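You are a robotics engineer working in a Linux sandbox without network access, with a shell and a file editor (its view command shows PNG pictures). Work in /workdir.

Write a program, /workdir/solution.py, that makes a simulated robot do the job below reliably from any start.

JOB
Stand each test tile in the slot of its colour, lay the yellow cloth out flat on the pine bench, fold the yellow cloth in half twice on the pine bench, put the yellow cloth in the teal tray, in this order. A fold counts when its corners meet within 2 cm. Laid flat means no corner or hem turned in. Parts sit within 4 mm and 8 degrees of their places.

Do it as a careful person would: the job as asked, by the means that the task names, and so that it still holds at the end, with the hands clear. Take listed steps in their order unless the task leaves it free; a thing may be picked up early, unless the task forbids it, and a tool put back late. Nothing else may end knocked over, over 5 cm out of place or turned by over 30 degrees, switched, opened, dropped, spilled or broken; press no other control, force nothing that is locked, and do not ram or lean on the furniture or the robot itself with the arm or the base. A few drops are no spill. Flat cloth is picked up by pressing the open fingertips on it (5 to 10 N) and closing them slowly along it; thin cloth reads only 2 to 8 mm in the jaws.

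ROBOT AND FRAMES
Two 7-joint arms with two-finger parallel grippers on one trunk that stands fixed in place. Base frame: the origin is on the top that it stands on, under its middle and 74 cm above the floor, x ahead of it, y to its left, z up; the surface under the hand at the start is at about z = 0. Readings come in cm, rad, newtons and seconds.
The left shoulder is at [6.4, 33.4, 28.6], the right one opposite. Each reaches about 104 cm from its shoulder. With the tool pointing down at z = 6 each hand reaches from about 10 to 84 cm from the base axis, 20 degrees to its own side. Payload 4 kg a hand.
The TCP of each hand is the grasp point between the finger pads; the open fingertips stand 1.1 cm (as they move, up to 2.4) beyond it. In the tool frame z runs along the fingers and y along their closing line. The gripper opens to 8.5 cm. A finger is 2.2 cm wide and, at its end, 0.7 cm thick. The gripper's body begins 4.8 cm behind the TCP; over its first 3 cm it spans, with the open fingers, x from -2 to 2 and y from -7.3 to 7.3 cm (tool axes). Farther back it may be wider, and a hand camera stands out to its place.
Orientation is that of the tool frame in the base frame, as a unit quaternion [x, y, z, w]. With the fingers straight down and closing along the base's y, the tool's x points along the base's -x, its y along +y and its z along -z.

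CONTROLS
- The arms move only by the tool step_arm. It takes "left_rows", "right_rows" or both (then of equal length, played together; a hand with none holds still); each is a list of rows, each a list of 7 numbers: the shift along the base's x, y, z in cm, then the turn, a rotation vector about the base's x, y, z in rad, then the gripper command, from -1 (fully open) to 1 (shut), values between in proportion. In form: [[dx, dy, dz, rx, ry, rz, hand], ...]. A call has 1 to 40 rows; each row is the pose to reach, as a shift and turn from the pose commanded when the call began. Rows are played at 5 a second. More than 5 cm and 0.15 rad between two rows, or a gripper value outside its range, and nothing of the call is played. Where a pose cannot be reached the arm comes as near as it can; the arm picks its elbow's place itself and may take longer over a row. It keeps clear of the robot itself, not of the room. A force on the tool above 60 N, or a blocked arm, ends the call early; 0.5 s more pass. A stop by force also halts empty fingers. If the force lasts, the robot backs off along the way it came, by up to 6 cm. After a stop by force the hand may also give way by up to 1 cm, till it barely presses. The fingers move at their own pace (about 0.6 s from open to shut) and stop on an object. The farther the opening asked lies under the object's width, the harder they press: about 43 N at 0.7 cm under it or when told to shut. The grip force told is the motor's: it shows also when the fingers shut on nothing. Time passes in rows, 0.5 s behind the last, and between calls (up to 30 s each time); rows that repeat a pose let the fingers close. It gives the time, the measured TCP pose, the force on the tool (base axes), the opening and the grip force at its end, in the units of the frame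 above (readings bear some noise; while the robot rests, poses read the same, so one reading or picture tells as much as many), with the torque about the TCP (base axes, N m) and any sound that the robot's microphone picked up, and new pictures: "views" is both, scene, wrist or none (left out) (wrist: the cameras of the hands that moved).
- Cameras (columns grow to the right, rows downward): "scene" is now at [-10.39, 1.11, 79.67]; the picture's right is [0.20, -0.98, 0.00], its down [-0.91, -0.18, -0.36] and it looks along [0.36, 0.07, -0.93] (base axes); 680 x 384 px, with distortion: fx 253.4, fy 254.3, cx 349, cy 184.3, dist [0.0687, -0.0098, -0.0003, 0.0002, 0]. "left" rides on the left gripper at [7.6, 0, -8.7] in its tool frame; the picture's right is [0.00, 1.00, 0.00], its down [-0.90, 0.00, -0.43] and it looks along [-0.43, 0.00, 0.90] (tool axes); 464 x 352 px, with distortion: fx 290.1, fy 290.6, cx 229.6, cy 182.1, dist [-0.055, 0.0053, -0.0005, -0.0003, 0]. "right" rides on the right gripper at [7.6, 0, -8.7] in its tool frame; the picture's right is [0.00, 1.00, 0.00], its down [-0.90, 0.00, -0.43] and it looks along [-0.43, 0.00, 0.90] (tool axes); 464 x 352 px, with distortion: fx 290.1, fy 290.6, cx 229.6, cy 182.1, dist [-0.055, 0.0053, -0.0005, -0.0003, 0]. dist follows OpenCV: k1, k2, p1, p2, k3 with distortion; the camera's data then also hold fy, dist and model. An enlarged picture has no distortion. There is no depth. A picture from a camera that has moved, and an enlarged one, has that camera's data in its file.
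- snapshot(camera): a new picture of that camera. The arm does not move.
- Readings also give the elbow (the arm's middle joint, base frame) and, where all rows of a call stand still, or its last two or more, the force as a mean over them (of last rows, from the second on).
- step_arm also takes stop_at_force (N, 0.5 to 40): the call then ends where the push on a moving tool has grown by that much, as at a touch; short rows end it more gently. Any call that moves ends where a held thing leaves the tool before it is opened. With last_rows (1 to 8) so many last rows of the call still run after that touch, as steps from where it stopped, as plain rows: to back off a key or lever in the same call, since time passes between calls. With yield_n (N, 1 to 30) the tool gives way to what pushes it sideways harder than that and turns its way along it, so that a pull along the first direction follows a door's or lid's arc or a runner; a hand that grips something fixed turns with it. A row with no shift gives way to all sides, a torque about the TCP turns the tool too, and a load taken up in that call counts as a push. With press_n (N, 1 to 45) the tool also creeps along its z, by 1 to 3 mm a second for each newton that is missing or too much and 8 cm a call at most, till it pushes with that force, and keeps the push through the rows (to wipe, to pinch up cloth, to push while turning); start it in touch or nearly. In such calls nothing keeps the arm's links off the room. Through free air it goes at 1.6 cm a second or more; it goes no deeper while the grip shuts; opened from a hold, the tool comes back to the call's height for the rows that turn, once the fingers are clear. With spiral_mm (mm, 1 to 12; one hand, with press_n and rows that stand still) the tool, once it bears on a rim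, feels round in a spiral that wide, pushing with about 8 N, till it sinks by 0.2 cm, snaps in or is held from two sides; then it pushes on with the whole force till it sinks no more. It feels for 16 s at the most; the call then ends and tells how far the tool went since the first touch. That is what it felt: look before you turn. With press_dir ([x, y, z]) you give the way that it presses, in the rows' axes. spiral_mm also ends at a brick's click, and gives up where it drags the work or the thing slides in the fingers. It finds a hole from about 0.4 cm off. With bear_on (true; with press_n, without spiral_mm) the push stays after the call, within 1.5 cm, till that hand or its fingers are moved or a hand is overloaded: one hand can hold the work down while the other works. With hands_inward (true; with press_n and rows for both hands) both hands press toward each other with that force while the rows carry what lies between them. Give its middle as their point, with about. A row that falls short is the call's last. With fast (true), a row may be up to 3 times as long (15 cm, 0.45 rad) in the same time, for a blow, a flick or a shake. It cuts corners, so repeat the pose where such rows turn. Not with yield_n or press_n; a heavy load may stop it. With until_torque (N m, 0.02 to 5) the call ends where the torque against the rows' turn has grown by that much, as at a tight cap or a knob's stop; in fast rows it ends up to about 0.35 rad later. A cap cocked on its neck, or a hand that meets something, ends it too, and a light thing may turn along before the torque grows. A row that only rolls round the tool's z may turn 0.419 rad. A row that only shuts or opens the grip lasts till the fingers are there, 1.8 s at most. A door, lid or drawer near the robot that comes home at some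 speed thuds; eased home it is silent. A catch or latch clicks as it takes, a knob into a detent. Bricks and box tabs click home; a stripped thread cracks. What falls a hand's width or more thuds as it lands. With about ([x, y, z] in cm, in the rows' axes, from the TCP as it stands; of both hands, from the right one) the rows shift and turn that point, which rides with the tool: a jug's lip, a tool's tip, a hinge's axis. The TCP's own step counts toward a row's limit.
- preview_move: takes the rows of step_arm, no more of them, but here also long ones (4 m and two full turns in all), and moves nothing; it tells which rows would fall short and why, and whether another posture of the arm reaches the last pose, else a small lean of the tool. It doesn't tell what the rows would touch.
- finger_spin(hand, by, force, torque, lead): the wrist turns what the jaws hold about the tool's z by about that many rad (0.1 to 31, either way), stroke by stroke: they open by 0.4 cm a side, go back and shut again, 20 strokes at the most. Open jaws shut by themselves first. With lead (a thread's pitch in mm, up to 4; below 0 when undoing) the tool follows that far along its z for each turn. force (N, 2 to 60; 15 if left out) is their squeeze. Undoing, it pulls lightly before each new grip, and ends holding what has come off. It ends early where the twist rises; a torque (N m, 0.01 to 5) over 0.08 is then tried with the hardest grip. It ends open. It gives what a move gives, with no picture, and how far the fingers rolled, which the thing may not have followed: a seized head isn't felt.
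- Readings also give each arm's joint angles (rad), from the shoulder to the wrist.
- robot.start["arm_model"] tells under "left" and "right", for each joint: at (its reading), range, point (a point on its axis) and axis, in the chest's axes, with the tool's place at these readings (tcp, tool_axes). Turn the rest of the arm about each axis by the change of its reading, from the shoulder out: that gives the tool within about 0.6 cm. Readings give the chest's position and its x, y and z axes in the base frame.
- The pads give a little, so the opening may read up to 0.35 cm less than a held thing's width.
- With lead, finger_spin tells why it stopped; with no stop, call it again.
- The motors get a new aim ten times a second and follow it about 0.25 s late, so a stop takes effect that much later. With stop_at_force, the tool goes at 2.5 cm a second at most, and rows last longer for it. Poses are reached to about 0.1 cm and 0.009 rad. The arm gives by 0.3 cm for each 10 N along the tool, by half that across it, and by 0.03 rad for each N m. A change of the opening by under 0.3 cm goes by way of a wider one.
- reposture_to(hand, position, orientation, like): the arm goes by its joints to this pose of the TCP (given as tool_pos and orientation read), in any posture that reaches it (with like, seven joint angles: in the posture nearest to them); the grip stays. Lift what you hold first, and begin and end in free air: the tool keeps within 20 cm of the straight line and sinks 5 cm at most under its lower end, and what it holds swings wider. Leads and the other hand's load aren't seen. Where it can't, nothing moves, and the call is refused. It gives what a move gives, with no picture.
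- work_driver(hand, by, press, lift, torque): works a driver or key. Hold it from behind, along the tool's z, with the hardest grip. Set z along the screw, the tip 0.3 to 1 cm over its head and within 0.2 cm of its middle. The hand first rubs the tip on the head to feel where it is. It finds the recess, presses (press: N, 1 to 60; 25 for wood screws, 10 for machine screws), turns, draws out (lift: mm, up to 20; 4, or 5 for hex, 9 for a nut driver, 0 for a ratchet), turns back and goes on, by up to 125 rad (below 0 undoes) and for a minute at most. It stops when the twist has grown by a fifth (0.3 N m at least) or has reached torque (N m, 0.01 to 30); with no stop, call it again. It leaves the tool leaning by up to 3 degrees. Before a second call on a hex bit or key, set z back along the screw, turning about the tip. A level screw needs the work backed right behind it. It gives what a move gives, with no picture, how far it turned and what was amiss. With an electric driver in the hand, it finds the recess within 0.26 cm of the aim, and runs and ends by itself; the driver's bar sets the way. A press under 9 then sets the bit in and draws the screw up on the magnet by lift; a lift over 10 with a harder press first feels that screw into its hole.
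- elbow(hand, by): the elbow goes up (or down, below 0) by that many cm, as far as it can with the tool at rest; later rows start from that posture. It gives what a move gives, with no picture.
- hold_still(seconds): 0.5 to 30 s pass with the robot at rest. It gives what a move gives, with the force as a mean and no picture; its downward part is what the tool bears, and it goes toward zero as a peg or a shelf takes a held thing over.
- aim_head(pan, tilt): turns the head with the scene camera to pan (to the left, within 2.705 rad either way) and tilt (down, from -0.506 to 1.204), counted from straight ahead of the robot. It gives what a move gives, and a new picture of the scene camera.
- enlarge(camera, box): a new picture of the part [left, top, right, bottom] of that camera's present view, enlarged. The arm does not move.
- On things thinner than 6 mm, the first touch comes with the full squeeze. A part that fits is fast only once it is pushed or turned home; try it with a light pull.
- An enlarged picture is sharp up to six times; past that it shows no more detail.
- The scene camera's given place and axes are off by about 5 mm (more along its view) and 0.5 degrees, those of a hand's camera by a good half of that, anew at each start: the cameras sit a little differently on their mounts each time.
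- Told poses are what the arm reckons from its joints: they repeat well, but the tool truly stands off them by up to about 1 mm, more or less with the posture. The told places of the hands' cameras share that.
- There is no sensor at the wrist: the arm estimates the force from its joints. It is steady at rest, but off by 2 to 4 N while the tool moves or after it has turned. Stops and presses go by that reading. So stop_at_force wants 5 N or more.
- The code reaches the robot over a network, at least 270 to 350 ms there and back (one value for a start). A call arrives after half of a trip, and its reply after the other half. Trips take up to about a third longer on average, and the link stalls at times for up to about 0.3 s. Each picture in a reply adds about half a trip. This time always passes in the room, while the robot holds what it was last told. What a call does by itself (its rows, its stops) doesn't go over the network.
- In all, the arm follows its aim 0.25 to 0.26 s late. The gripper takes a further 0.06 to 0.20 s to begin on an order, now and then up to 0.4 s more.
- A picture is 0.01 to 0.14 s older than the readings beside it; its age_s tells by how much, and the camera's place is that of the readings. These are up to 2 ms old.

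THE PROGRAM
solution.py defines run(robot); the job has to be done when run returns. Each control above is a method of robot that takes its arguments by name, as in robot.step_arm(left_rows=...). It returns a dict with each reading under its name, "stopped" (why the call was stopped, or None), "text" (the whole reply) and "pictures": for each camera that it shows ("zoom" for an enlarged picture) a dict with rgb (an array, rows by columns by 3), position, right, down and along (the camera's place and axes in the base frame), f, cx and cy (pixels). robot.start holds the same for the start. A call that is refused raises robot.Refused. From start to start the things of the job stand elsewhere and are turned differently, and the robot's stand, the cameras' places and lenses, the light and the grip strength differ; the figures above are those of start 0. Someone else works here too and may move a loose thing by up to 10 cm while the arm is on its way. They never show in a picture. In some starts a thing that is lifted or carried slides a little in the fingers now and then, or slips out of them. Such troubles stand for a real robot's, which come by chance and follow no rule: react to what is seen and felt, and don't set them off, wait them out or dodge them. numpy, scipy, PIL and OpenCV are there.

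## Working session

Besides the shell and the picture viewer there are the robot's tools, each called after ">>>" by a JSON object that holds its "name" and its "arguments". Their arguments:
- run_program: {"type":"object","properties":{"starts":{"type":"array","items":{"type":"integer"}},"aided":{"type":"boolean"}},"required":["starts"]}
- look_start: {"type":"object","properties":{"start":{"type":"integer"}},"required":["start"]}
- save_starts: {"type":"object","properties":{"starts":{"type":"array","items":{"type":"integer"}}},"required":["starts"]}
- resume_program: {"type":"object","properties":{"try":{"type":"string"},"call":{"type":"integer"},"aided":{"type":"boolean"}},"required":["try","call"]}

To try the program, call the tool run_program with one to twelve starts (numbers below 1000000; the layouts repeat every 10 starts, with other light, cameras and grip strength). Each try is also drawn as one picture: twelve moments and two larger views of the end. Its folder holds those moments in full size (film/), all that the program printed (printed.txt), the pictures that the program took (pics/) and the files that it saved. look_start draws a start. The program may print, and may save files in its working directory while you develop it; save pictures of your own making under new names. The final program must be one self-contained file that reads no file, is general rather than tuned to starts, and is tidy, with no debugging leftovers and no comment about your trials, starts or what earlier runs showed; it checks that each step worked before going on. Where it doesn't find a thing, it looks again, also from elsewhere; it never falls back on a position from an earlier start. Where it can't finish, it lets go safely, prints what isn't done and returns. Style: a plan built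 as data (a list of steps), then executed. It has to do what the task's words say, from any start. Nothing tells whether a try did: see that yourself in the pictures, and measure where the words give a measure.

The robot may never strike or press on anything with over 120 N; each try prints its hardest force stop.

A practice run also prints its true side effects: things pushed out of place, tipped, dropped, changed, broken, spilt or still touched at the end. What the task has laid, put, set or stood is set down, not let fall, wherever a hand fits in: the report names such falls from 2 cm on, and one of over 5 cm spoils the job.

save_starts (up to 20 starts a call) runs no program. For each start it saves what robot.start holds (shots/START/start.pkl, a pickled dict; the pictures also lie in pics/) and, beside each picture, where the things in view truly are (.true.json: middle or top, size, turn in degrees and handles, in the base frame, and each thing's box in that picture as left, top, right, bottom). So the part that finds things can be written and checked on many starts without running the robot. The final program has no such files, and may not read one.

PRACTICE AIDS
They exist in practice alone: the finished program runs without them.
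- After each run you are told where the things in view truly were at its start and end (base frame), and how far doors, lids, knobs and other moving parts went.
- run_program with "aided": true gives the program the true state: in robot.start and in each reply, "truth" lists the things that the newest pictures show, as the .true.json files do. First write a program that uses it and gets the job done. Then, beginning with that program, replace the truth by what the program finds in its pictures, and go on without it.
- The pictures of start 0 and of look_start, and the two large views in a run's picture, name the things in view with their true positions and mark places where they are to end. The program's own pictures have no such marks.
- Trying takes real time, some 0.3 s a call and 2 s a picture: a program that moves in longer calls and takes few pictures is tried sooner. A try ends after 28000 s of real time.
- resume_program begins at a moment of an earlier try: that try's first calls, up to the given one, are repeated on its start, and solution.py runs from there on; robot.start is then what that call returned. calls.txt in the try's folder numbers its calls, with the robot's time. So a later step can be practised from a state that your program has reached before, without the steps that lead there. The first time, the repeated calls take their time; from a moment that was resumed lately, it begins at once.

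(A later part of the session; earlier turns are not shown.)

```bash
cd /workdir && cat src/60_cloth.py
```

```text
# ---------------------------------------------------------------- spreading the cloth

HEM_GAP, HEM_MARGIN, FINGER_INSET, PRESS_Z, RELEASE_Z = 4.0, 0.8, 1.6, -0.05, 2.5
HEM_DEPTH = HEM_GAP / 2 + HEM_MARGIN
HANG_Z = SIDE + 1.4


def holds(rig, hands):
    return all(rig.gap(hand) > 0.1 for hand in hands)


def pinch(job, grips, force=9, steps=4, shifts=None):
    """Press the open fingertips on the cloth, close them along it and raise the ridge a little."""
    rig, shifts = job.rig, shifts or {hand: np.zeros(2) for hand in grips}
    low = {hand: altered(p, z=p[2] + 0.5 - tip_shortfall(p[6]) + length(p[4:6])) for hand, p in grips.items()}
    if rig.move(low, step=2.5):
        shares = np.r_[np.ones(5), np.linspace(1, 0, steps + 1)]
        rig.play({hand: [altered(p, xy=p[:2] + shifts[hand] * (1 - share), gap=p[6] * share) for share in shares]
                  for hand, p in low.items()}, press_n=force)
        rig.move({hand: [altered(rig.aim[hand], z=rig.aim[hand][2] + rise, gap=0) for rise in (0.05, 0.1, 0.15, 0.8, 2.2)]
                  for hand in grips})
        if holds(rig, grips):
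            return True
    job.let_go(grips)
    return False


def carry(rig, stations, step=4.0, **options):
    """Move the holding hands through stations, each a pose for every one of them."""
    return rig.move({hand: [eased(hand, station[hand]) for station in stations] for hand in stations[0]},
                    step=step, despite_loss=True, **options)


def swing(start, end, heights):
    """Stations that turn and shift a pair of hands together from start to end."""
    (a, b), (c, d) = ([poses[hand][:2] for hand in HANDS] for poses in (start, end))
    stations = []
    for share, z in zip(np.linspace(0, 1, len(heights)), heights):
        half = toward(heading(a - b) + share * wrap(heading(c - d) - heading(a - b))) / 2
        half *= length(a - b) + share * (length(c - d) - length(a - b))
        middle = (a + b + share * (c + d - a - b)) / 2
        stations.append({hand: altered(start[hand] + share * (end[hand] - start[hand]), middle + side * half, z)
                         for side, hand in zip((1, -1), HANDS)})
    return stations


def release(rig, hands, way):
    """Open the fingers while they move on, so that the held ridge drops forward."""
    now = {hand: rig.aim[hand] for hand in hands}
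    rig.move({hand: [altered(p, xy=p[:2] + way * on, z=p[2] + up, gap=4.5)
                     for on, up in ((0.1, 0), (0.4, 0), (0.8, 0.1), (1.5, 0.5), (2.5, 5))] for hand, p in now.items()})


def iron(rig, outward, back, drag, gap=HEM_GAP, floor=0.0):
    """Set the held ridges down, part the fingertips along the cloth and draw it smooth with them."""
    ways = {}
    for hand, out in outward.items():
        p = rig.aim[hand]
        p = altered(p, xy=p[:2] + back, z=floor + PRESS_Z + length(p[4:6]))
        ways[hand] = [p, p] + [altered(p, xy=p[:2] + out * opening / 2, z=p[2] - tip_shortfall(opening), gap=opening)
                               for opening in np.linspace(0, gap, 6)[1:]]
        p = altered(ways[hand][-1], xy=ways[hand][-1][:2] + drag[hand])
        ways[hand] += [p, p, altered(p, z=p[2] + 0.8)]
    rig.move(ways, step=0.8)
    rig.move({hand: altered(rig.aim[hand], z=floor + HOVER_Z) for hand in outward})


def grip_options(hand, xy, closing, gap, lean=(0, 0)):
    """Poses that close along a direction, as (cost, pose); they lean across that direction only."""
    options = []
    for half_turns in range(-3, 4):
        p = pose(xy, 0, heading(across(closing)) + half_turns * PI, lean, gap)
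        if abs(p[3] - easy_yaw(hand, xy)) < PI:
            p = eased(hand, p, across(closing), 0.4)
            options.append((strain(hand, p) + 2 * length(p[4:6]), p))
    return options


def footing(cloth, spot, closing, gap):
    """The place nearest to the spot at which both fingertips stand on the cloth, or None."""
    shifts = np.array(sorted(itertools.product(np.arange(-2.4, 2.5, 0.2), repeat=2), key=length))
    tips = [closing * side * gap / 2 + across(closing) * end * 0.6 for side in (1, -1) for end in (1, -1)]
    good = np.all([cloth.depth(spot + shifts + tip) > 0.55 for tip in tips], 0)
    return spot + shifts[good.argmax()] if good.any() else None


def splay(span):
    """How far two hands lean apart to hold this near together."""
    return np.interp(span, [9, 14], [0.22, 0])


def plan_hem(job, cloth, start, end, lengthwise):
    """The best way to hold a hem with both hands: (cost, grips, yaws to lay it with, way along x)."""
    places = []
    for mark, along, inward in ((start, start.forward, across(start.forward)), (end, end.backward, -across(end.backward))):
        closing, other = (along, inward) if lengthwise else (inward, along)
        places.append((footing(cloth, mark.at + FINGER_INSET * other + HEM_DEPTH * closing, closing, HEM_GAP), closing, along))
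    if any(place[0] is None for place in places):
        return None
    plans, span = [], length(places[0][0] - places[1][0])
    for way in (1, -1):
        turn = wrap(way * PI / 2 - heading(end.at - start.at))
        if abs(turn) > 1.7:
            continue
        choices = [grip_options(hand, spot, closing, HEM_GAP, -along * splay(span))
                   for hand, (spot, closing, along) in zip(HANDS, places[::-way])]
        for pair in itertools.product(*choices):
            grips, yaws, ends = dict(zip(HANDS, (p for _, p in pair))), {}, []
            cost = sum(cost for cost, _ in pair) + 0.8 * abs(turn) + crowding(*(altered(p, z=10) for _, p in pair))
            for hand, p in grips.items():
                yaws[hand] = p[3] + turn + wrap(PI / 2 * (not lengthwise) - p[3] - turn, PI)
                ends.append(pose(job.place + OUTWARD[hand] * span / 2, 0, yaws[hand], OUTWARD[hand] * splay(span)))
                cost += strain(hand, eased(hand, ends[-1])) + 0.1 * abs(p[3] - job.rig.aim[hand][3])
            shifts = {hand: along * HEM_GAP / 2 * lengthwise for hand, (_, _, along) in zip(HANDS, places[::-way])}
            plans.append((cost + crowding(*ends), grips, yaws, way, shifts, lengthwise))
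    return min(plans, key=lambda plan: plan[0], default=None)


def lay_by_hem(job, yaws, way, lengthwise, short, ironed):
    """Lift the held hem, draw it taut and lay the cloth down by dragging it along x."""
    rig, forward = job.rig, np.array([way, 0])
    held = {hand: rig.aim[hand] for hand in HANDS}
    span = length(held['left'][:2] - held['right'][:2])
    taut = SIDE - 2 * (HEM_DEPTH + HEM_GAP / 2 if lengthwise else FINGER_INSET) - 0.3

    def station(on, z, lean):
        return {hand: pose(job.place - [short, 0] + forward * on + OUTWARD[hand] * span / 2, z, yaws[hand],
                           forward * lean + OUTWARD[hand] * splay(span)) for hand in HANDS}

    if carry(rig, swing(held, station(-10, HANG_Z, 0.3), (9, 18, 25, HANG_Z))) and span < taut - 0.5 and holds(rig, HANDS):
        span = taut
        if not carry(rig, [station(-10, HANG_Z, 0.3)], step=0.5, stop_at_force=6):
            span = abs(rig.aim['left'][1] - rig.aim['right'][1]) - 0.6
    reach = SIDE / 2 - (FINGER_INSET + 2.5 if lengthwise else HEM_DEPTH + HEM_GAP / 2 + 0.5) * ironed - 4.2 * (not ironed)
    axis = np.array([1, 0] if lengthwise else [0, 1])
    leans = {hand: eased(hand, p, axis)[4:6] for hand, p in station(reach + 2.5, 0, 0).items()}
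    last = [{hand: altered(p, lean=leans[hand]) for hand, p in station(on, z, 0).items()}
            for on, z in ((reach - 3, RELEASE_Z + 0.4), (reach, RELEASE_Z))]
    carry(rig, [station(-16, HANG_Z - 2, 0.45), station(-14, 21, 0.45), station(-6, 13, 0.35), station(2, 6, 0.15), *last], step=2.4)
    if not ironed:
        release(rig, HANDS, forward)
    elif lengthwise:
        iron(rig, OUTWARD, -0.5 * forward, {hand: 3.5 * forward + 0.4 * OUTWARD[hand] for hand in HANDS})
    else:
        iron(rig, {hand: forward for hand in HANDS}, -1.2 * forward, {hand: 3.0 * forward + 0.4 * OUTWARD[hand] for hand in HANDS})
    return [rig.aim[hand][:2] for hand in HANDS]


def one_handed(job, cloth, spot, closings):
    """The easiest grip of one hand near a spot of the cloth, or None."""
    plans = []
    for hand, closing in itertools.product(HANDS, closings):
        place = footing(cloth, spot, closing, HEM_GAP)
        for cost, p in grip_options(hand, place, closing, HEM_GAP) if place is not None else []:
            plans.append((cost + length(place - spot) + 0.5 * abs(p[3] - easy_yaw(hand, job.place))
                          + max(0, -0.05 * (place - job.place) @ OUTWARD[hand]), {hand: p}))
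    return min(plans, key=lambda plan: plan[0], default=(0, None))[1]


def plan_heap(job, cloth, attempt):
    """A grip far along a flank of a likely corner, and on every third attempt inside the heap."""
    grips, closings = None, [toward(angle) for angle in np.arange(4) * PI / 4]
    flanks = [(corner.trueness + 0.04 * min(run, SIDE / 2), corner, sign * np.clip(run - 1.5, 2, SIDE / 2))
              for corner in corners_of(cloth) for sign in (1, -1)
              for run in [length(flank_end(cloth, corner, sign).at - corner.at)]]
    if attempt % 3 < min(2, len(flanks)):
        _, corner, run = sorted(flanks, key=lambda flank: -flank[0])[attempt % 3]
        middle, along, _ = line_through(stretch(cloth, corner.index, run - 1.5, run + 1.5))
        grips = one_handed(job, cloth, middle + across(along) * 2.4, [along, across(along)])
    grips = grips or one_handed(job, cloth, cloth.deepest(), closings)
    if not grips:
        raise Trouble('there is no place on the cloth for the fingertips')
    return grips


def lay_by_point(job, hand):
    """Let the cloth hang from one hand and drag it toward the robot, so that corners trail."""
    rig, (x, y) = job.rig, job.place
    held = rig.aim[hand]
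    path = [(-5, 30, 0.0), (6, 38, 0.3), (13, 38, 0.4), (10, 29, 0.4), (3, 18, 0.3), (-7, 7, 0.1), (-17, RELEASE_Z, 0)]
    stations = [{hand: pose((x + on, y), z, held[3], (-lean, 0))} for on, z, lean in path]
    carry(rig, [{hand: altered(held, z=18)}] + stations[:3])
    carry(rig, stations[3:], step=2.8)
    release(rig, [hand], np.array([-1, 0]))
    return [rig.aim[hand][:2]]


def clear_tray(job):
    """Where the cloth reaches to the tray, lift that part over the rim and lay it back."""
    for _ in range(4):
        cloth = job.find('cloth')
        tray = Patch(cloth.picture, 'teal', cloth.middle, TRAY_RIM_Z / 2)
        if tray.area < 30 or (apart := cdist(cloth.outline, tray.outline).min(1)).min() > 2:
            return
        job.place, tip = cloth.middle, cloth.outline[apart.argmin()]
        away = unit(cloth.middle - tip)
        grips = one_handed(job, cloth, tip + 4.2 * away, [across(away)]) or plan_heap(job, cloth, 2)
        if job.hover(grips, cloth, 2.0) and pinch(job, grips):
            (hand, p), = grips.items()
            carry(job.rig, [{hand: altered(p, xy=tip + away * on, z=z, gap=0)}
                            for on, z in ((2, 3.5), (-1, 6), (-1.5, 12), (4, 12), (10, 7), (11, 4))], step=1.8)
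            release(job.rig, [hand], away)
    raise Trouble('the cloth does not come clear of the tray')


def lies_flat(cloth, slack=0.0):
    corner, side = misfit(cloth)
    return np.abs(cloth.rectangle()[2] - SIDE).max() < 0.9 + slack and corner < 1.1 + slack and side < 0.9 + slack


def spread_cloth(job):
    doubtful, heaves = [], 0
    for attempt in range(MAXTRY):
        cloth = job.find('cloth')
        if lies_flat(cloth, 0.03 * attempt):
            return cloth
        opened = cloth.area > 0.6 * SIDE ** 2
        lengthwise, ironed = VARIANT(job, opened)
        plans = [(plan[0] - 4 * merit, *plan[1:]) for merit, start, end in hems_of(cloth, doubtful)[:6]
                 if merit > (0.2 if opened else 0.6 if doubtful else 1.4)
                 and (plan := plan_hem(job, cloth, start, end, lengthwise and length(end.at - start.at) > 24)) and plan[0] < 4]
        if plans:
            _, grips, yaws, way, shifts, lengthwise = min(plans, key=lambda plan: plan[0])
        else:
            grips, shifts, heaves = plan_heap(job, cloth, heaves), None, heaves + 1
        if job.hover(grips, cloth, 1.2 if opened else 3.0) and pinch(job, grips, shifts=shifts):
            doubtful = lay_by_hem(job, yaws, way, lengthwise, 3.0 * (not opened), ironed) if plans else lay_by_point(job, *grips)
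            job.last_seen['cloth'] = job.place
        else:
            doubtful += [grip[:2] for grip in grips.values()]
    raise Trouble('the cloth does not come to lie flat')
```

```bash
cd /workdir && cat src/10_motion.py src/20_vision.py
```

```text
"""Stand the test tiles in their slots, then spread, fold and stow the yellow cloth.

Lengths are in cm and angles in rad, in the base frame. A pose is the vector
[x, y, z, yaw, lean x, lean y, opening]: the place of the shut fingertips, the turn of the hand
about the vertical (0 with its camera toward -x), the way the wrist leans from above the
fingertips, and the opening of the fingers.
"""
import itertools

import cv2
import numpy as np
from scipy.ndimage import gaussian_filter1d, map_coordinates
from scipy.optimize import least_squares
from scipy.spatial.distance import cdist
from scipy.spatial.transform import Rotation

PI = np.pi
HANDS = ('left', 'right')
OTHER = {'left': 'right', 'right': 'left'}
OUTWARD = {'left': np.array([0, 1.0]), 'right': np.array([0, -1.0])}
SHOULDER = {'left': np.array([6.4, 33.4, 28.6]), 'right': np.array([6.4, -33.4, 28.6])}
UPPER_ARM, FOREARM, WRIST_TO_TIP, TCP_TO_TIP, OPEN = 42.1, 31.4, 33.4, 2.4, 8.5
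DOWN = Rotation.from_quat([0, 1, 0, 0])
TRAVEL_Z, GIVE_PER_NEWTON = 17.0, 0.03
# Balls that fill a hand: x, y, z from the fingertips in the tool's axes, and the radius.
HAND_BALLS = np.array([[0, 0, -2, 2], [0, 5, -8, 2.5], [0, -5, -8, 2.5], [7.6, 0, -11, 3],
                       [0, 0, -12, 4], [0, 0, -19, 5], [0, 0, -26, 5.2], [0, 0, -33, 5.5]])


class Trouble(Exception):
    """A step cannot be finished."""


# ---------------------------------------------------------------- geometry

def length(v):
    return float(np.linalg.norm(v))


def unit(v):
    return np.asarray(v, float) / (length(v) + 1e-12)


def heading(v):
    return float(np.arctan2(v[1], v[0]))


def toward(angle):
    return np.array([np.cos(angle), np.sin(angle)])


def across(v):
    return np.array([-v[1], v[0]])


def wrap(angle, period=2 * PI):
    return (angle + period / 2) % period - period / 2


def pose(xy, z, yaw=PI, lean=(0, 0), gap=0.0):
    return np.array([xy[0], xy[1], z, yaw, lean[0], lean[1], gap], float)


def altered(p, xy=None, z=None, yaw=None, lean=None, gap=None):
    p = p.copy()
    for where, value in ((slice(0, 2), xy), (2, z), (3, yaw), (slice(4, 6), lean), (6, gap)):
        if value is not None:
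            p[where] = value
    return p


def rotation(p):
    return Rotation.from_rotvec([-p[5], p[4], 0]) * Rotation.from_rotvec([0, 0, p[3]]) * DOWN


def tcp(p):
    return p[:3] - rotation(p).apply([0, 0, TCP_TO_TIP])


def tip_shortfall(gap):
    """How far open fingertips end short of shut ones."""
    return float(np.interp(gap, [0, 2, 3.5, 5, 6.5, 8.5], [0, 0, 0.1, 0.3, 0.6, 1.3]))


def easy_yaw(hand, xy):
    """The yaw at which the last joint is in the middle of its range."""
    return heading(np.asarray(xy)[:2] - SHOULDER[hand][:2]) + PI


def reach_strain(hand, p):
    """Zero where the wrist is well in reach and the elbow does not swing out behind the robot."""
    wrist = p[:3] - rotation(p).apply([0, 0, WRIST_TO_TIP]) - SHOULDER[hand]
    d = length(wrist)
    bend = np.arccos(np.clip((UPPER_ARM ** 2 + d * d - FOREARM ** 2) / (2 * UPPER_ARM * d), -1, 1))
    return max(0, 27 - d) + max(0, d - 70) + 30 * max(0, np.arcsin(wrist[2] / d) + bend - 1.8)


def strain(hand, p):
    return reach_strain(hand, p) + 30 * max(0, abs(p[3] - easy_yaw(hand, p)) - 2.7)


def eased(hand, p, axis=None, most=0.7):
    """The pose with the least extra lean along the axis that brings it into easy reach."""
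    if axis is None:
        axis = unit(p[:2] - SHOULDER[hand][:2])
    leans = sorted(np.arange(-most, most + 0.01, 0.05), key=abs)
    best = p
    for lean in leans:
        if reach_strain(hand, best) == 0:
            break
        best = min(best, altered(p, lean=p[4:6] + axis * lean), key=lambda q: reach_strain(hand, q))
    return best


def arm_points(hand, p):
    """Points along the upper arm and forearm, with the elbow up, and along the hand."""
    shoulder, along = SHOULDER[hand], rotation(p).apply([0, 0, 1])
    wrist = p[:3] - WRIST_TO_TIP * along
    d, line = length(wrist - shoulder), unit(wrist - shoulder)
    on = np.clip((UPPER_ARM ** 2 + d * d - FOREARM ** 2) / (2 * d), 0, UPPER_ARM)
    elbow = shoulder + on * line + np.sqrt(UPPER_ARM ** 2 - on ** 2) * unit([0, 0, 1] - line * line[2])
    return (np.vstack([np.linspace(shoulder, elbow, 10), np.linspace(elbow, wrist, 10)]),
            np.linspace(wrist, p[:3] - 10 * along, 8))


def crowding(left, right):
    """Zero where the two hands, and the arms behind them, keep well clear of each other."""
    balls = [p[:3] + rotation(p).apply(HAND_BALLS[:, :3]) for p in (left, right)]
    hands = (cdist(*balls) - HAND_BALLS[:, 3, None] - HAND_BALLS[None, :, 3]).min()
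    (arm, hand), (other_arm, other_hand) = arm_points('left', left), arm_points('right', right)
    arms = min(cdist(arm, np.vstack([other_arm, other_hand])).min(), cdist(hand, other_arm).min())
    return 2 * max(0, 0.8 - hands) + max(0, 17.5 - arms)


def look_pose(xy, height, yaw=PI, tilt=0.3):
    """The pose whose camera, at this height, has the spot in the part clear of the fingers."""
    p = pose((0, 0), 0, yaw, toward(yaw) * tilt, OPEN)
    camera, ray = rotation(p).apply([[7.6, 0, -8.7 - TCP_TO_TIP], [-0.26, 0, 0.97]])
    p[:3] = np.array([xy[0], xy[1], 0]) + ray / ray[2] * height - camera
    return p


# ---------------------------------------------------------------- motion

class Rig:
    """The robot, moved by poses."""

    def __init__(self, robot):
        self.robot, self.state, self.aim = robot, dict(robot.start), {}
        self.camera_error = np.zeros(6)
        for hand, sign in (('left', -1), ('right', 1)):
            yaw = easy_yaw(hand, self.state[hand + '_tool_pos'])
            yaw += sign * self.state[hand + '_joint angles'][6]
            self.aim[hand] = pose((0, 0), 0, yaw, gap=self.gap(hand) if self.gap(hand) > 1 else 0)
            self.aim[hand] = self.measured(hand)

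    def gap(self, hand):
        return self.state[hand + '_finger_gap']

    def measured(self, hand):
        turn = Rotation.from_quat(self.state[hand + '_orientation'])
        up, aim = turn.apply([0, 0, -1]), self.aim[hand]
        lean = unit(up[:2]) * np.arccos(np.clip(up[2], -1, 1))
        yaw = (Rotation.from_rotvec([lean[1], -lean[0], 0]) * turn * DOWN.inv()).as_rotvec()[2]
        tip = np.array(self.state[hand + '_tool_pos']) - TCP_TO_TIP * up
        return pose(tip, tip[2], aim[3] + wrap(yaw - aim[3]), lean, aim[6])

    def call(self, control, **arguments):
        reply = getattr(self.robot, control)(**arguments)
        self.state.update({'pictures': {}, **reply})
        return reply

    def rows(self, hand, track):
        back, origin = rotation(self.aim[hand]).inv(), tcp(self.aim[hand])
        return [np.r_[tcp(p) - origin, (rotation(p) * back).as_rotvec(),
                      np.clip(1 - 2 * p[6] / OPEN, -1, 1)].tolist() for p in track]

    def play(self, tracks, **options):
        """Play one call of poses for each hand; tell whether it ran to its end."""
        rows = {hand + '_rows': self.rows(hand, track) for hand, track in tracks.items()}
        reply = self.call('step_arm', **rows, **options)
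        complete = not reply['stopped']
        for hand, track in tracks.items():
            self.aim[hand] = track[-1]
            self.aim[hand] = self.measured(hand)
            miss = self.aim[hand] - track[-1]
            if 'press_n' in options:
                self.aim[hand][2] -= GIVE_PER_NEWTON * options['press_n']
            elif length(miss[:3]) > 1 or length(miss[3:6]) > 0.1:
                complete = False
        return complete

    def tracks(self, ways, step):
        ways = {hand: [self.aim[hand], *np.atleast_2d(way)] for hand, way in ways.items()}
        tracks = {hand: [] for hand in ways}
        for i in range(max(map(len, ways.values())) - 1):
            legs = {hand: (way[min(i, len(way) - 1)], way[min(i + 1, len(way) - 1)])
                    for hand, way in ways.items()}
            count = int(np.ceil(max(max(length(b[:3] - a[:3]) / step, length(b[3:6] - a[3:6]) / 0.135, 1)
                                    for a, b in legs.values())))
            for hand, (a, b) in legs.items():
                tracks[hand] += [a + (b - a) * (j + 1) / count for j in range(count)]
        return tracks

    def move(self, ways, step=4.4, hold=0, views='none', despite_loss=False, **options):
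        """Take the hands together through their poses; tell whether they arrived."""
        tracks = {hand: track + track[-1:] * hold for hand, track in self.tracks(ways, step).items()}
        count = total = len(next(iter(tracks.values())))
        while count > 40 or any(length(p[3:6] - self.aim[hand][3:6]) > 2.9
                                for hand, track in tracks.items() for p in track[:count]):
            count -= 1
        complete = self.play({hand: track[:count] for hand, track in tracks.items()},
                             views=views if count == total else 'none', **options)
        if despite_loss and 'left the tool' in (self.state['stopped'] or ''):
            count = min(total - 1, 1 + min(range(count), key=lambda i: sum(
                length(track[i][:3] - self.aim[hand][:3]) for hand, track in tracks.items())))
        elif count == total or not complete:
            return complete
        return self.move({hand: track[count:] for hand, track in tracks.items()}, 4.5, 0, views, despite_loss, **options)

    def travel(self, goals, **options):
        """Go up, over the things on the bench and down to the goals."""
        ways, parting = {}, 4.0 * (crowding(*(altered(self.aim[hand], z=TRAVEL_Z) for hand in HANDS)) > 0)
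        for hand, goal in goals.items():
            now = self.aim[hand]
            if length(goal[:2] - now[:2]) < 4 and abs(goal[3] - now[3]) < 0.5:
                ways[hand] = [now, now, goal]
            else:
                ways[hand] = [altered(now, xy=now[:2] + parting * OUTWARD[hand], z=max(now[2], TRAVEL_Z)),
                              altered(goal, z=max(goal[2], TRAVEL_Z)), goal]
        return self.move(ways, **options)

    def part(self):
        """Take the hands away from each other, one after the other."""
        for hand in HANDS:
            now = self.aim[hand]
            away = altered(now, xy=now[:2] + 8 * OUTWARD[hand], z=max(now[2], TRAVEL_Z - 4))
            self.move({hand: eased(hand, away)})

    def picture(self, camera):
        """The picture that came with the last call, or else a new one."""
        if camera not in (self.state.get('pictures') or {}):
            self.call('snapshot', camera=camera)
        picture = dict(self.state['pictures'][camera])
        picture['position'] = np.array(picture['position'], float)
        if camera in HANDS:
            picture['gap'] = self.gap(camera)
        return corrected(picture, self.camera_error) if camera == 'right' else picture

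    def look(self, spot, height, yaws=None, also=None):
        """A picture of the spot from the right hand, while the left hand goes to also."""
        now = self.aim['right'][3]
        views = [look_pose(spot, height, yaw, tilt) for yaw in yaws or np.arange(2, 7) * PI / 4
                 for tilt in np.arange(0.3, -0.35, -0.1)]
        view = min(views, key=lambda p: strain('right', p) + 0.3 * abs(p[3] - now)
                   - 3 * p[4:6] @ toward(p[3]))
        goals = {'right': eased('right', view)}
        if also is not None:
            goals['left'] = also
        if any(length(goal - self.aim[hand]) > 0.4 for hand, goal in goals.items()):
            if not self.travel(goals, hold=2, views='wrist'):
                self.part()
                self.travel(goals, hold=2, views='wrist')
        return self.picture('right')


# ---------------------------------------------------------------- vision

def axes_of(picture):
    return np.array([picture['right'], picture['down'], picture['along']], float)


def distortion(picture, x, y):
    k1, k2, p1, p2, k3 = picture.get('dist', [0] * 5)
    r2 = x * x + y * y
    radial = r2 * (k1 + r2 * (k2 + r2 * k3))
    return (x * radial + 2 * p1 * x * y + p2 * (r2 + 2 * x * x),
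            y * radial + p1 * (r2 + 2 * y * y) + 2 * p2 * x * y)


def project(picture, points):
    local = (np.asarray(points, float) - picture['position']) @ axes_of(picture).T
    x, y = (np.clip(local[..., i] / np.maximum(local[..., 2], 0.1), -2, 2) for i in (0, 1))
    dx, dy = distortion(picture, x, y)
    return np.stack([picture['cx'] + picture['f'] * (x + dx),
                     picture['cy'] + picture.get('fy', picture['f']) * (y + dy)], -1)


def on_plane(picture, pixels, z):
    """Where the rays through these pixels meet the height z."""
    pixels = np.asarray(pixels, float)
    x = u = (pixels[..., 0] - picture['cx']) / picture['f']
    y = v = (pixels[..., 1] - picture['cy']) / picture.get('fy', picture['f'])
    for _ in range(6):
        dx, dy = distortion(picture, x, y)
        x, y = u - dx, v - dy
    rays = np.stack([x, y, np.ones_like(x)], -1) @ axes_of(picture)
    origin = np.asarray(picture['position'], float)
    return origin[:2] + rays[..., :2] * ((z - origin[2]) / np.minimum(rays[..., 2:], -0.05))


def corrected(picture, error):
    """The picture with its camera shifted and turned by error, given in the camera's own axes."""
    axes = axes_of(picture)
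    right, down, along = Rotation.from_rotvec(error[3:]).as_matrix() @ axes
    return dict(picture, position=picture['position'] + error[:3] @ axes, right=right, down=down, along=along)


def tints(picture):
    """Per pixel: redness, yellowness and lightness as logarithms, relative to the bench's wood."""
    level = np.log(cv2.GaussianBlur(picture['rgb'].astype(np.float32), (0, 0), 0.7) + 4)
    tint = np.dstack([level[..., 0] - level[..., 1], level[..., 1] - level[..., 2], level[..., 1]])
    woody = (tint[..., 0] > 0.22) & (tint[..., 0] < 0.7) & (np.abs(tint[..., 1] - 1.45 * tint[..., 0]) < 0.3)
    return tint - (np.median(tint[woody], 0) if woody.mean() > 0.03 else np.float32([0.35, 0.5, 4.5]))


COLOURS = {
    'yellow': lambda red, yellow, light: (yellow - 1.45 * red > 0.33) & (yellow > 0.08) & (red > -0.36),
    'teal': lambda red, yellow, light: (red < -0.5) & (yellow > -0.57) & (yellow < -0.28),
    'blue': lambda red, yellow, light: (red < -0.38) & (yellow < -0.55),
    'green': lambda red, yellow, light: (red < -0.48) & (yellow > -0.25),
    'red': lambda red, yellow, light: (red > 0.15) & (yellow - red < -0.55),
    'cream': lambda red, yellow, light: (red < -0.19) & (red > -0.42) & (yellow > -0.47) & (yellow < -0.05)
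    & (light > 0.3),
}


def coloured(picture, colour):
    if 'tints' not in picture:
        picture['tints'] = tints(picture)
    return COLOURS[colour](*np.moveaxis(picture['tints'], 2, 0))


def unobstructed(picture):
    """The part of a hand's picture that neither its frame nor the fingers cut."""
    rows, columns = np.indices(picture['rgb'].shape[:2])
    clear = (rows > 1) & (rows < rows.max() - 1) & (columns > 1) & (columns < columns.max() - 1)
    if 'gap' in picture:
        clear &= (rows < picture['cy'] + 30) | (np.abs(columns - picture['cx']) < 11.5 * picture['gap'] - 10)
    return clear


def disc(radius):
    return cv2.getStructuringElement(cv2.MORPH_ELLIPSE, (2 * radius + 1, 2 * radius + 1))


def evenly_spaced(loop):
    """A closed chain of cells, smoothed and with its points one cell apart."""
    loop = gaussian_filter1d(loop.astype(float), 1.2, axis=0, mode='wrap')
    loop = np.vstack([loop, loop[:1]])
    run = np.r_[0, np.cumsum(np.linalg.norm(np.diff(loop, axis=0), axis=1))]
    return np.stack([np.interp(np.arange(0, run[-1] + 0.01), run, loop[:, i]) for i in (0, 1)], -1)


class Patch:
    """The largest patch of one colour, seen from above on a level plane."""
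    CELL, HALF = 0.2, 45

    def __init__(self, picture, colour, centre, z):
        self.colour, self.z, self.origin = colour, z, np.asarray(centre, float) - self.HALF
        steps = np.arange(0, 2 * self.HALF, self.CELL)
        x, y = np.meshgrid(self.origin[0] + steps, self.origin[1] + steps)
        pixels = project(picture, np.dstack([x, y, np.full_like(x, z)])).astype(np.float32)
        self.seen, self.raw = (cv2.remap(mask.astype(np.float32), pixels, None, cv2.INTER_LINEAR) > 0.5
                               for mask in (unobstructed(picture), coloured(picture, colour)))
        mask = cv2.morphologyEx(np.uint8(self.raw & self.seen), cv2.MORPH_CLOSE, disc(2))
        contours = cv2.findContours(mask, cv2.RETR_EXTERNAL, cv2.CHAIN_APPROX_NONE)[0]
        self.mask, self.area = np.zeros_like(mask), 0.0
        if contours:
            contour = max(contours, key=cv2.contourArea)
            cv2.drawContours(self.mask, [contour], 0, 1, -1)
            self.area = self.mask.sum() * self.CELL ** 2
            self.outline = self.origin + evenly_spaced(contour[::-1, 0]) * self.CELL  # anticlockwise
            self.middle = self.origin + np.argwhere(self.mask).mean(0)[::-1] * self.CELL
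            self.whole = bool(self.seen[cv2.dilate(self.mask, disc(2)) > 0].all())
            self.depths = cv2.distanceTransform(self.mask, cv2.DIST_L2, 5) * self.CELL

    def cells(self, points):
        index = np.round((np.asarray(points) - self.origin) / self.CELL).astype(int)
        index = np.clip(index, 0, len(self.mask) - 1)
        return index[..., 1], index[..., 0]

    def depth(self, points):
        """How far inside the patch the points lie."""
        return self.depths[self.cells(points)]

    def deepest(self):
        return self.origin + np.array(np.unravel_index(self.depths.argmax(), self.depths.shape))[::-1] * self.CELL

    def rectangle(self):
        """Middle, the axis nearest to x, and the sizes along and across it."""
        middle, sizes, degrees = cv2.minAreaRect(self.outline.astype(np.float32))
        angle = wrap(np.radians(degrees), PI / 2)
        swapped = abs(wrap(np.radians(degrees) - angle, PI)) > 0.1
        return np.array(middle), toward(angle), np.array(sizes[::-1] if swapped else sizes)

    def unmoved(self, picture, slack):
        """Whether a new picture shows the patch's outline within slack of where it was."""
        new, rim = Patch(picture, self.colour, self.origin + self.HALF, self.z), disc(int(slack / self.CELL))
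        near = cv2.dilate(self.mask, disc(int(8 / self.CELL))) > 0
        gone = (cv2.erode(self.mask & self.raw, rim) > 0) & new.seen & (cv2.dilate(np.uint8(new.raw), disc(2)) == 0)
        come = (cv2.dilate(self.mask, rim) == 0) & near & (new.mask > 0)
        return (gone.sum() + come.sum()) * self.CELL ** 2 < 5


def blobs(picture, colour, least):
    """The pixels of each patch of a colour that has at least so many, largest first."""
    mask = cv2.morphologyEx(np.uint8(coloured(picture, colour)), cv2.MORPH_OPEN, disc(1))
    count, labels, stats, _ = cv2.connectedComponentsWithStats(mask)
    order = sorted(range(1, count), key=lambda i: -stats[i, cv2.CC_STAT_AREA])
    return [np.argwhere(labels == i)[:, ::-1] for i in order if stats[i, cv2.CC_STAT_AREA] >= least]


def glimpse(picture, colour, z):
    """Roughly where the largest patch of a colour within the arms' reach lies, or None."""
    spots = [on_plane(picture, pixels.mean(0), z) for pixels in blobs(picture, colour, 25)]
    return next((spot for spot in spots if 8 < spot[0] < 65 and abs(spot[1]) < 110), None)
```

```bash
cd /workdir && cat src/30_shape.py src/40_parts.py src/50_job.py
```

```text
# ---------------------------------------------------------------- the cloth's outline

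SIDE = 27.6


def stretch(cloth, index, start, end):
    """The outline from start to end, in cm along it from its point of this index."""
    steps = np.arange(start / cloth.CELL, end / cloth.CELL, np.sign(end - start)).astype(int)
    return cloth.outline[(index + steps) % len(cloth.outline)]


def line_through(points):
    """Middle, direction and roughness of a run of points."""
    middle = points.mean(0)
    way = np.linalg.svd(points - middle, full_matrices=False)[2][0]
    return middle, way * np.sign(way @ (points[-1] - points[0])), float(np.std((points - middle) @ across(way)))


class Landmark:
    """A point of the outline, the lines that leave it, and how like a true corner it looks."""

    def __init__(self, cloth, index):
        self.index, self.at = index % len(cloth.outline), cloth.outline[index % len(cloth.outline)]
        a, self.forward, rough_a = line_through(stretch(cloth, index, 0.8, 5))
        b, self.backward, rough_b = line_through(stretch(cloth, index, -0.8, -5))
        angle = (heading(self.backward) - heading(self.forward)) % (2 * PI)
        if 0.8 < angle < 2.2:
            meeting = a + self.forward * np.linalg.solve(np.c_[self.forward, -self.backward], b - a)[0]
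            self.at = meeting if length(meeting - self.at) < 0.9 else self.at
        self.trueness = np.exp(-((angle - PI / 2) / 0.33) ** 2 - (max(rough_a, rough_b) / 0.25) ** 2)


def corners_of(cloth):
    outline, reach = cloth.outline, int(2 / cloth.CELL)
    ahead, behind = np.roll(outline, -reach, 0) - outline, outline - np.roll(outline, reach, 0)
    turn = wrap(np.arctan2(ahead[:, 1], ahead[:, 0]) - np.arctan2(behind[:, 1], behind[:, 0]))
    sharpest = np.max([np.roll(turn, shift) for shift in range(-reach, reach + 1)], 0)
    return [Landmark(cloth, index) for index in np.flatnonzero((turn == sharpest) & (turn > 0.5))]


def flank_end(cloth, corner, sign):
    """Where the outline stops running straight on from a corner."""
    flank = stretch(cloth, corner.index, 0, sign * SIDE)
    count = 10
    while count < len(flank) and np.abs((flank[:count] - flank[0]) @ across(unit(flank[count] - flank[0]))).max() < 0.7:
        count += 2
    return Landmark(cloth, corner.index + sign * (count - 6))


def hems_of(cloth, doubtful):
    """Stretches of the outline that may be hems, best first, as (merit, start, end)."""
    corners = corners_of(cloth)
    pairs = list(itertools.permutations(corners, 2))
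    for corner in corners:
        pairs += [(corner, flank_end(cloth, corner, 1)), (flank_end(cloth, corner, -1), corner)]
    hems = []
    for a, b in pairs:
        span, way = length(b.at - a.at), unit(b.at - a.at)
        run = (b.index - a.index) % len(cloth.outline) * cloth.CELL
        if span < 12 or run > SIDE + 2 or min(a.forward @ way, -b.backward @ way) < 0.6:
            continue
        inward = (stretch(cloth, a.index, 0, run) - a.at) @ across(way)
        merit = 0.8 * run / SIDE + 0.6 * (a.trueness ** 2 + b.trueness ** 2) + 0.04 * inward.min() - 0.08 * inward.max()
        hems.append((merit - 0.2 * sum(length(end.at - spot) < 6 for spot in doubtful for end in (a, b)), a, b))
    return sorted(hems, key=lambda hem: -hem[0])


def misfit(cloth):
    """How far the outline stays short of its rectangle: at the corners, and along the sides."""
    middle, axis, sizes = cloth.rectangle()
    local = (cloth.outline - middle) @ np.c_[axis, across(axis)]
    corners = [np.linalg.norm(local - sizes / 2 * signs, axis=1).min()
               for signs in itertools.product((1, -1), repeat=2)]
    return max(corners), float((sizes / 2 - np.abs(local)).min(1).max())


# ---------------------------------------------------------------- the rest and the tiles

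TILE_COLOURS = ('green', 'red', 'cream', 'blue')
TILE_WIDTH, TILE_THICKNESS = 6.0, 1.6
BOARD_Z, SLOT_FLOOR_Z, REST_Z = 0.9, 2.1, 3.7
NEAREST_X, BENCH_EDGE_X = 18.0, 57.5
MARKS_APART, SLOT_PITCH, REST_SIZE = 8.25, 4.6, np.array([19.6, 9.6])


def marks_in(picture):
    """The patches that have the size of a slot's colour mark, as (colour, pixel, place)."""
    marks, clear = [], unobstructed(picture)
    for colour in TILE_COLOURS:
        for pixels in blobs(picture, colour, 12):
            points = on_plane(picture, pixels, REST_Z).astype(np.float32)
            narrow, wide = sorted(cv2.minAreaRect(points)[1])
            blur = 2.5 * length(picture['position'] - np.r_[points[0], REST_Z]) / picture['f']
            if 1.0 - blur < narrow < 1.6 and 2.05 - blur < wide < 2.7 and clear[pixels[:, 1], pixels[:, 0]].all():
                marks.append((colour, project(picture, np.r_[points.mean(0), REST_Z]), points.mean(0)))
    return marks


class Rest:
    """The slotted rest: its middle, the heading of its row of slots and their colours in order."""

    def __init__(self, middle, angle, order):
        self.middle, self.angle, self.order = np.asarray(middle, float), angle, order

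    def slot(self, colour):
        return self.middle + toward(self.angle) * SLOT_PITCH * (self.order.index(colour) - 1.5)

    def mark(self, colour, side):
        return self.slot(colour) + across(toward(self.angle)) * side * MARKS_APART / 2

    def footprint(self, margin):
        axis = toward(self.angle)
        signs = np.array(list(itertools.product((1, -1), repeat=2)))
        return self.middle + (signs * (REST_SIZE / 2 + margin)) @ np.array([axis, across(axis)])

    def covers(self, spot, margin):
        axis = toward(self.angle)
        return (np.abs([(spot - self.middle) @ axis, (spot - self.middle) @ across(axis)]) < REST_SIZE / 2 + margin).all()

    def matches(self, marks, within):
        return [(colour, side, pixel, place) for colour, pixel, place in marks for side in (1, -1)
                if length(place - self.mark(colour, side)) < within]

    def fitted(self, matches):
        def errors(v):
            rest = Rest(v[:2], v[2], self.order)
            return np.concatenate([rest.mark(colour, side) - place for colour, side, _, place in matches])

        v = least_squares(errors, np.r_[self.middle, self.angle], loss='soft_l1', f_scale=0.05).x
        return Rest(v[:2], v[2], self.order)


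def rest_in(picture, order=None):
    """The rest that most marks in the picture agree on, with those marks; None if too few do."""
    marks, best = marks_in(picture), (None, [])
    for (colour, _, a), (other, _, b) in itertools.permutations(marks, 2):
        if colour == other and abs(length(b - a) - MARKS_APART) < 0.7:
            angle = heading(across(b - a))
            for colours in [order] if order else itertools.permutations(TILE_COLOURS):
                rest = Rest((a + b) / 2 - toward(angle) * SLOT_PITCH * (colours.index(colour) - 1.5), angle, colours)
                best = max(best, (rest, rest.matches(marks, 0.8)), key=lambda found: len(found[1]))
    rest, matches = best
    enough = len(matches) >= 4 and (order or len({match[0] for match in matches}) == 4)
    return (rest.fitted(matches), matches) if enough else None


def camera_error(views, rest):
    """How the camera sits off its told place, from views (picture, matched marks) of one rest."""
    def errors(v):
        found = Rest(v[6:8], v[8], rest.order)
        misses = [project(corrected(picture, v[:6]), [np.r_[found.mark(colour, side), REST_Z] for colour, side, _, _ in matches])
                  - [match[2] for match in matches] for picture, matches in views]
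        return np.r_[np.concatenate(misses).ravel() / 0.6, v[:3] / 0.25, v[3:6] / 0.004]

    fit = least_squares(errors, np.r_[np.zeros(6), rest.middle, rest.angle], loss='soft_l1', x_scale='jac')
    return fit.x[:6] if np.median(np.abs(fit.fun[:-6])) < 1.5 and length(fit.x[:3]) < 1.2 else None


class Tile:
    """A tile as a box: the middle and heading of its top face, that face's height and its depth."""

    def __init__(self, middle, angle, top):
        self.middle, self.angle, self.top = np.asarray(middle, float), angle, top
        self.standing = top > TILE_WIDTH - 0.5
        self.depth, self.height = (TILE_THICKNESS, TILE_WIDTH) if self.standing else (TILE_WIDTH, TILE_THICKNESS)

    def points(self, shares, z):
        axis = toward(self.angle)
        xy = self.middle + (np.asarray(shares) * [TILE_WIDTH / 2, self.depth / 2]) @ np.array([axis, across(axis)])
        return np.c_[xy, np.full(len(xy), z)]

    def silhouette(self, picture):
        square = [(1, 1), (1, -1), (-1, -1), (-1, 1)]
        box = np.vstack([self.points(square, z) for z in (self.top, self.top - self.height)])
        pixels = project(picture, box)
        return pixels[cv2.convexHull(pixels.astype(np.float32), returnPoints=False)[:, 0]]


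def fit_tile(picture, pixels, top, ground, marks, sides_show):
    """The box whose top face lies within a patch that lies within its silhouette, and the misfit."""
    mask = np.zeros(picture['rgb'].shape[:2], np.uint8)
    mask[pixels[:, 1], pixels[:, 0]] = 1
    edge = max(cv2.findContours(mask, cv2.RETR_EXTERNAL, cv2.CHAIN_APPROX_NONE)[0], key=len)[:, 0]
    cv2.drawContours(mask, [edge], 0, 1, -1)
    outside = cv2.distanceTransform(np.uint8((mask == 0) & unobstructed(picture)), cv2.DIST_L2, 5)
    for mark in marks:
        clear = np.linalg.norm(on_plane(picture, edge, REST_Z) - mark, axis=1) > 1.6
        edge = edge[clear] if clear.sum() > 20 else edge
    edge = edge[np.linspace(0, len(edge) - 1, 60).astype(int)].astype(float)
    run = np.linspace(-1, 1, 9)
    rim = np.array([(a, b) for a in run for b in run if max(abs(a), abs(b)) == 1])

    def errors(v):
        tile = Tile(v[:2], v[2], top)
        face, hull = project(picture, tile.points(rim, top)), tile.silhouette(picture)
        sides = np.roll(hull, -1, 0) - hull
        normals = np.c_[sides[:, 1], -sides[:, 0]] / (np.linalg.norm(sides, axis=1)[:, None] + 1e-9)
        beyond = ((edge[:, None] - hull) * normals).sum(2).max(1) + 1
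        foot = project(picture, tile.points(rim[::3], max(top - tile.height, ground)))
        bare = [map_coordinates(outside, points.T[::-1], order=1, mode='nearest') for points in (face, foot)]
        return np.r_[bare[0], 0.5 * sides_show * bare[1], np.maximum(beyond, 0)]

    points = on_plane(picture, pixels, top)
    guesses = [np.r_[spot, angle] for angle in np.arange(12) * PI / 12
               for spot in (points.mean(0), on_plane(picture, pixels.mean(0), top * 0.7))]
    guesses.sort(key=lambda v: np.abs(errors(v)).sum())
    fits = [least_squares(errors, v, loss='soft_l1', x_scale=[1, 1, 0.3], max_nfev=25) for v in guesses[:3]]
    fit = min(fits, key=lambda fit: fit.cost)
    scale = length(picture['position'] - np.r_[fit.x[:2], top]) / picture['f']
    return Tile(fit.x[:2], fit.x[2], top), float(np.sqrt(np.mean(fit.fun ** 2)) * scale)


def tile_in(picture, colour, rest, near, within):
    """The tile of this colour that fits the picture best within a distance of a spot, or None."""
    marks, found = [rest.mark(colour, side) for side in (1, -1)], []
    for pixels in blobs(picture, colour, 60)[:8]:
        points = on_plane(picture, pixels, REST_Z + 1).astype(np.float32)
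        spot = points.mean(0)
        if 4.5 < max(cv2.minAreaRect(points)[1]) < 17 and length(spot - near) < within and NEAREST_X < spot[0] < BENCH_EDGE_X + 2:
            if rest.covers(spot, 0):
                tops = [SLOT_FLOOR_Z + TILE_WIDTH, REST_Z + TILE_WIDTH, REST_Z + TILE_THICKNESS]
            else:
                tops = [BOARD_Z + TILE_WIDTH, TILE_WIDTH, BOARD_Z + TILE_THICKNESS, TILE_THICKNESS]
            for rank, top in enumerate(tops):
                tile, misfit = fit_tile(picture, pixels, top, REST_Z * rest.covers(spot, 0), marks, colour != 'cream')
                found.append((misfit + (0.1 if rest.covers(spot, 0) else 0.025) * min(rank, 1), tile))
                if misfit < 0.05:
                    break
    misfit, tile = min(found, key=lambda fit: fit[0], default=(np.inf, None))
    return tile if misfit < 0.25 else None


# ---------------------------------------------------------------- the bench

WORK_X, SURVEY_HEIGHT, HOVER_Z = 41.0, 54, 8.0
TRAY_HALF, TRAY_RIM_Z, TRAY_FLOOR_Z, LANE = 9.5, 2.5, 0.4, 40
THINGS = {'cloth': ('yellow', 0.2, 60), 'tray': ('teal', TRAY_RIM_Z, 120)}


class Job:
    """The robot and what it has learnt about the bench."""

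    def __init__(self, robot):
        self.rig = Rig(robot)
        scene = self.rig.picture('scene')
        self.last_seen = {thing: glimpse(scene, colour, z) for thing, (colour, z, _) in THINGS.items()}
        self.tile_hints = [spot for colour in ('red', 'green') if (spot := glimpse(scene, colour, REST_Z)) is not None]
        self.rest = self.tiles_at = self.place = self.tray_home = None

    def aside(self, hand, y):
        """A pose in which the hand leaves the bench round y to the other one."""
        p = pose([WORK_X + 2, y] + 32 * OUTWARD[hand], 22, self.rig.aim[hand][3], gap=4)
        easy = easy_yaw(hand, p)
        return eased(hand, altered(p, yaw=np.clip(p[3], easy - 1.6, easy + 1.6)))

    def find(self, thing, yaws=None):
        """Look at a thing from above, and along the bench if it is not where it was last seen."""
        colour, z, least = THINGS[thing]
        spots = [self.last_seen[thing]] * (self.last_seen[thing] is not None)
        spots += [np.array([WORK_X - 5, y]) for y in (-25, 5, -55)]
        for spot in spots:
            for height in (SURVEY_HEIGHT, SURVEY_HEIGHT, SURVEY_HEIGHT + 6):
                spot = np.array([np.clip(spot[0], 30, 46), spot[1]])
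                picture = self.rig.look(spot, height, yaws, self.aside('left', spot[1]))
                patch = Patch(picture, colour, spot, z)
                if patch.area < least:
                    break
                spot = self.last_seen[thing] = patch.middle
                if patch.whole:
                    patch.picture = picture
                    return patch
        raise Trouble(f'the {thing} is not to be seen')

    def hover(self, grips, patch, slack):
        """Bring the hands over their grips; tell whether the thing still lies as it was seen."""
        goals = {hand: altered(grip, z=HOVER_Z + patch.z) for hand, grip in grips.items()}
        for hand in set(HANDS) - set(grips):
            goals[hand] = self.aside(hand, grips[OTHER[hand]][1])
        return (self.rig.travel(goals, hold=1, views='wrist')
                and all(patch.unmoved(self.rig.picture(hand), slack) for hand in grips))

    def let_go(self, hands, gap=4.0):
        aims = {hand: altered(self.rig.aim[hand], gap=max(gap, self.rig.aim[hand][6])) for hand in hands}
        self.rig.move({hand: [p, p, p, altered(p, z=max(p[2], HOVER_Z + 2))] for hand, p in aims.items()})


def slide_tray(job, tray, goal):
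    """Take the tray by its rim and slide it until its middle is at the goal."""
    rig = job.rig
    for _ in range(4):
        middle, axis, _ = tray.rectangle()
        if length(goal - middle) < 2:
            return
        grip = pose(middle - across(axis) * (TRAY_HALF - 0.2), 1.0, heading(axis) + PI, gap=3.4)
        if job.hover({'right': grip}, tray, 2.0) and rig.move({'right': grip}, step=2.5):
            rig.move({'right': altered(grip, gap=0)}, hold=2)
            if rig.gap('right') > 0.1:
                end = altered(grip, xy=grip[:2] + goal - middle, gap=0)
                arrived = rig.move({'right': end}, step=2.2)
                job.last_seen['tray'] = middle + rig.aim['right'][:2] - grip[:2]
                if arrived and rig.gap('right') > 0.1:
                    return job.let_go(['right'], 2.5)
        job.let_go(['right'], 2.5)
        tray = job.find('tray')
    raise Trouble('the tray does not slide')


def make_room(job):
    """Slide the tray to the right until the cloth has room beside it."""
    tray = job.find('tray', [PI])
    home = tray.rectangle()[0]
    others = Patch(tray.picture, 'blue', tray.origin + tray.HALF, 1.0)
    taken = cv2.morphologyEx(np.uint8(others.raw & others.seen), cv2.MORPH_OPEN, disc(4))
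    taken[cv2.dilate(tray.mask, disc(12)) > 0] = 0
    taken = others.origin + np.argwhere(taken)[:, ::-1] * others.CELL
    taken = taken[np.abs(taken[:, 0] - WORK_X) < SIDE / 2]
    if job.rest is not None:
        taken = np.vstack([taken, job.rest.footprint(2.5)])
    high = taken[taken[:, 1] > home[1], 1].min(initial=home[1] + LANE - TRAY_HALF)
    low = taken[taken[:, 1] < home[1], 1].max(initial=-np.inf)
    parked = min(home[1], max(high - LANE - TRAY_HALF, low + TRAY_HALF + 1.5))
    job.place, job.tray_home = np.array([WORK_X, (high + parked + TRAY_HALF) / 2]), home
    slide_tray(job, tray, np.array([home[0], parked]))


def return_tray(job):
    slide_tray(job, job.find('tray'), job.tray_home)
```

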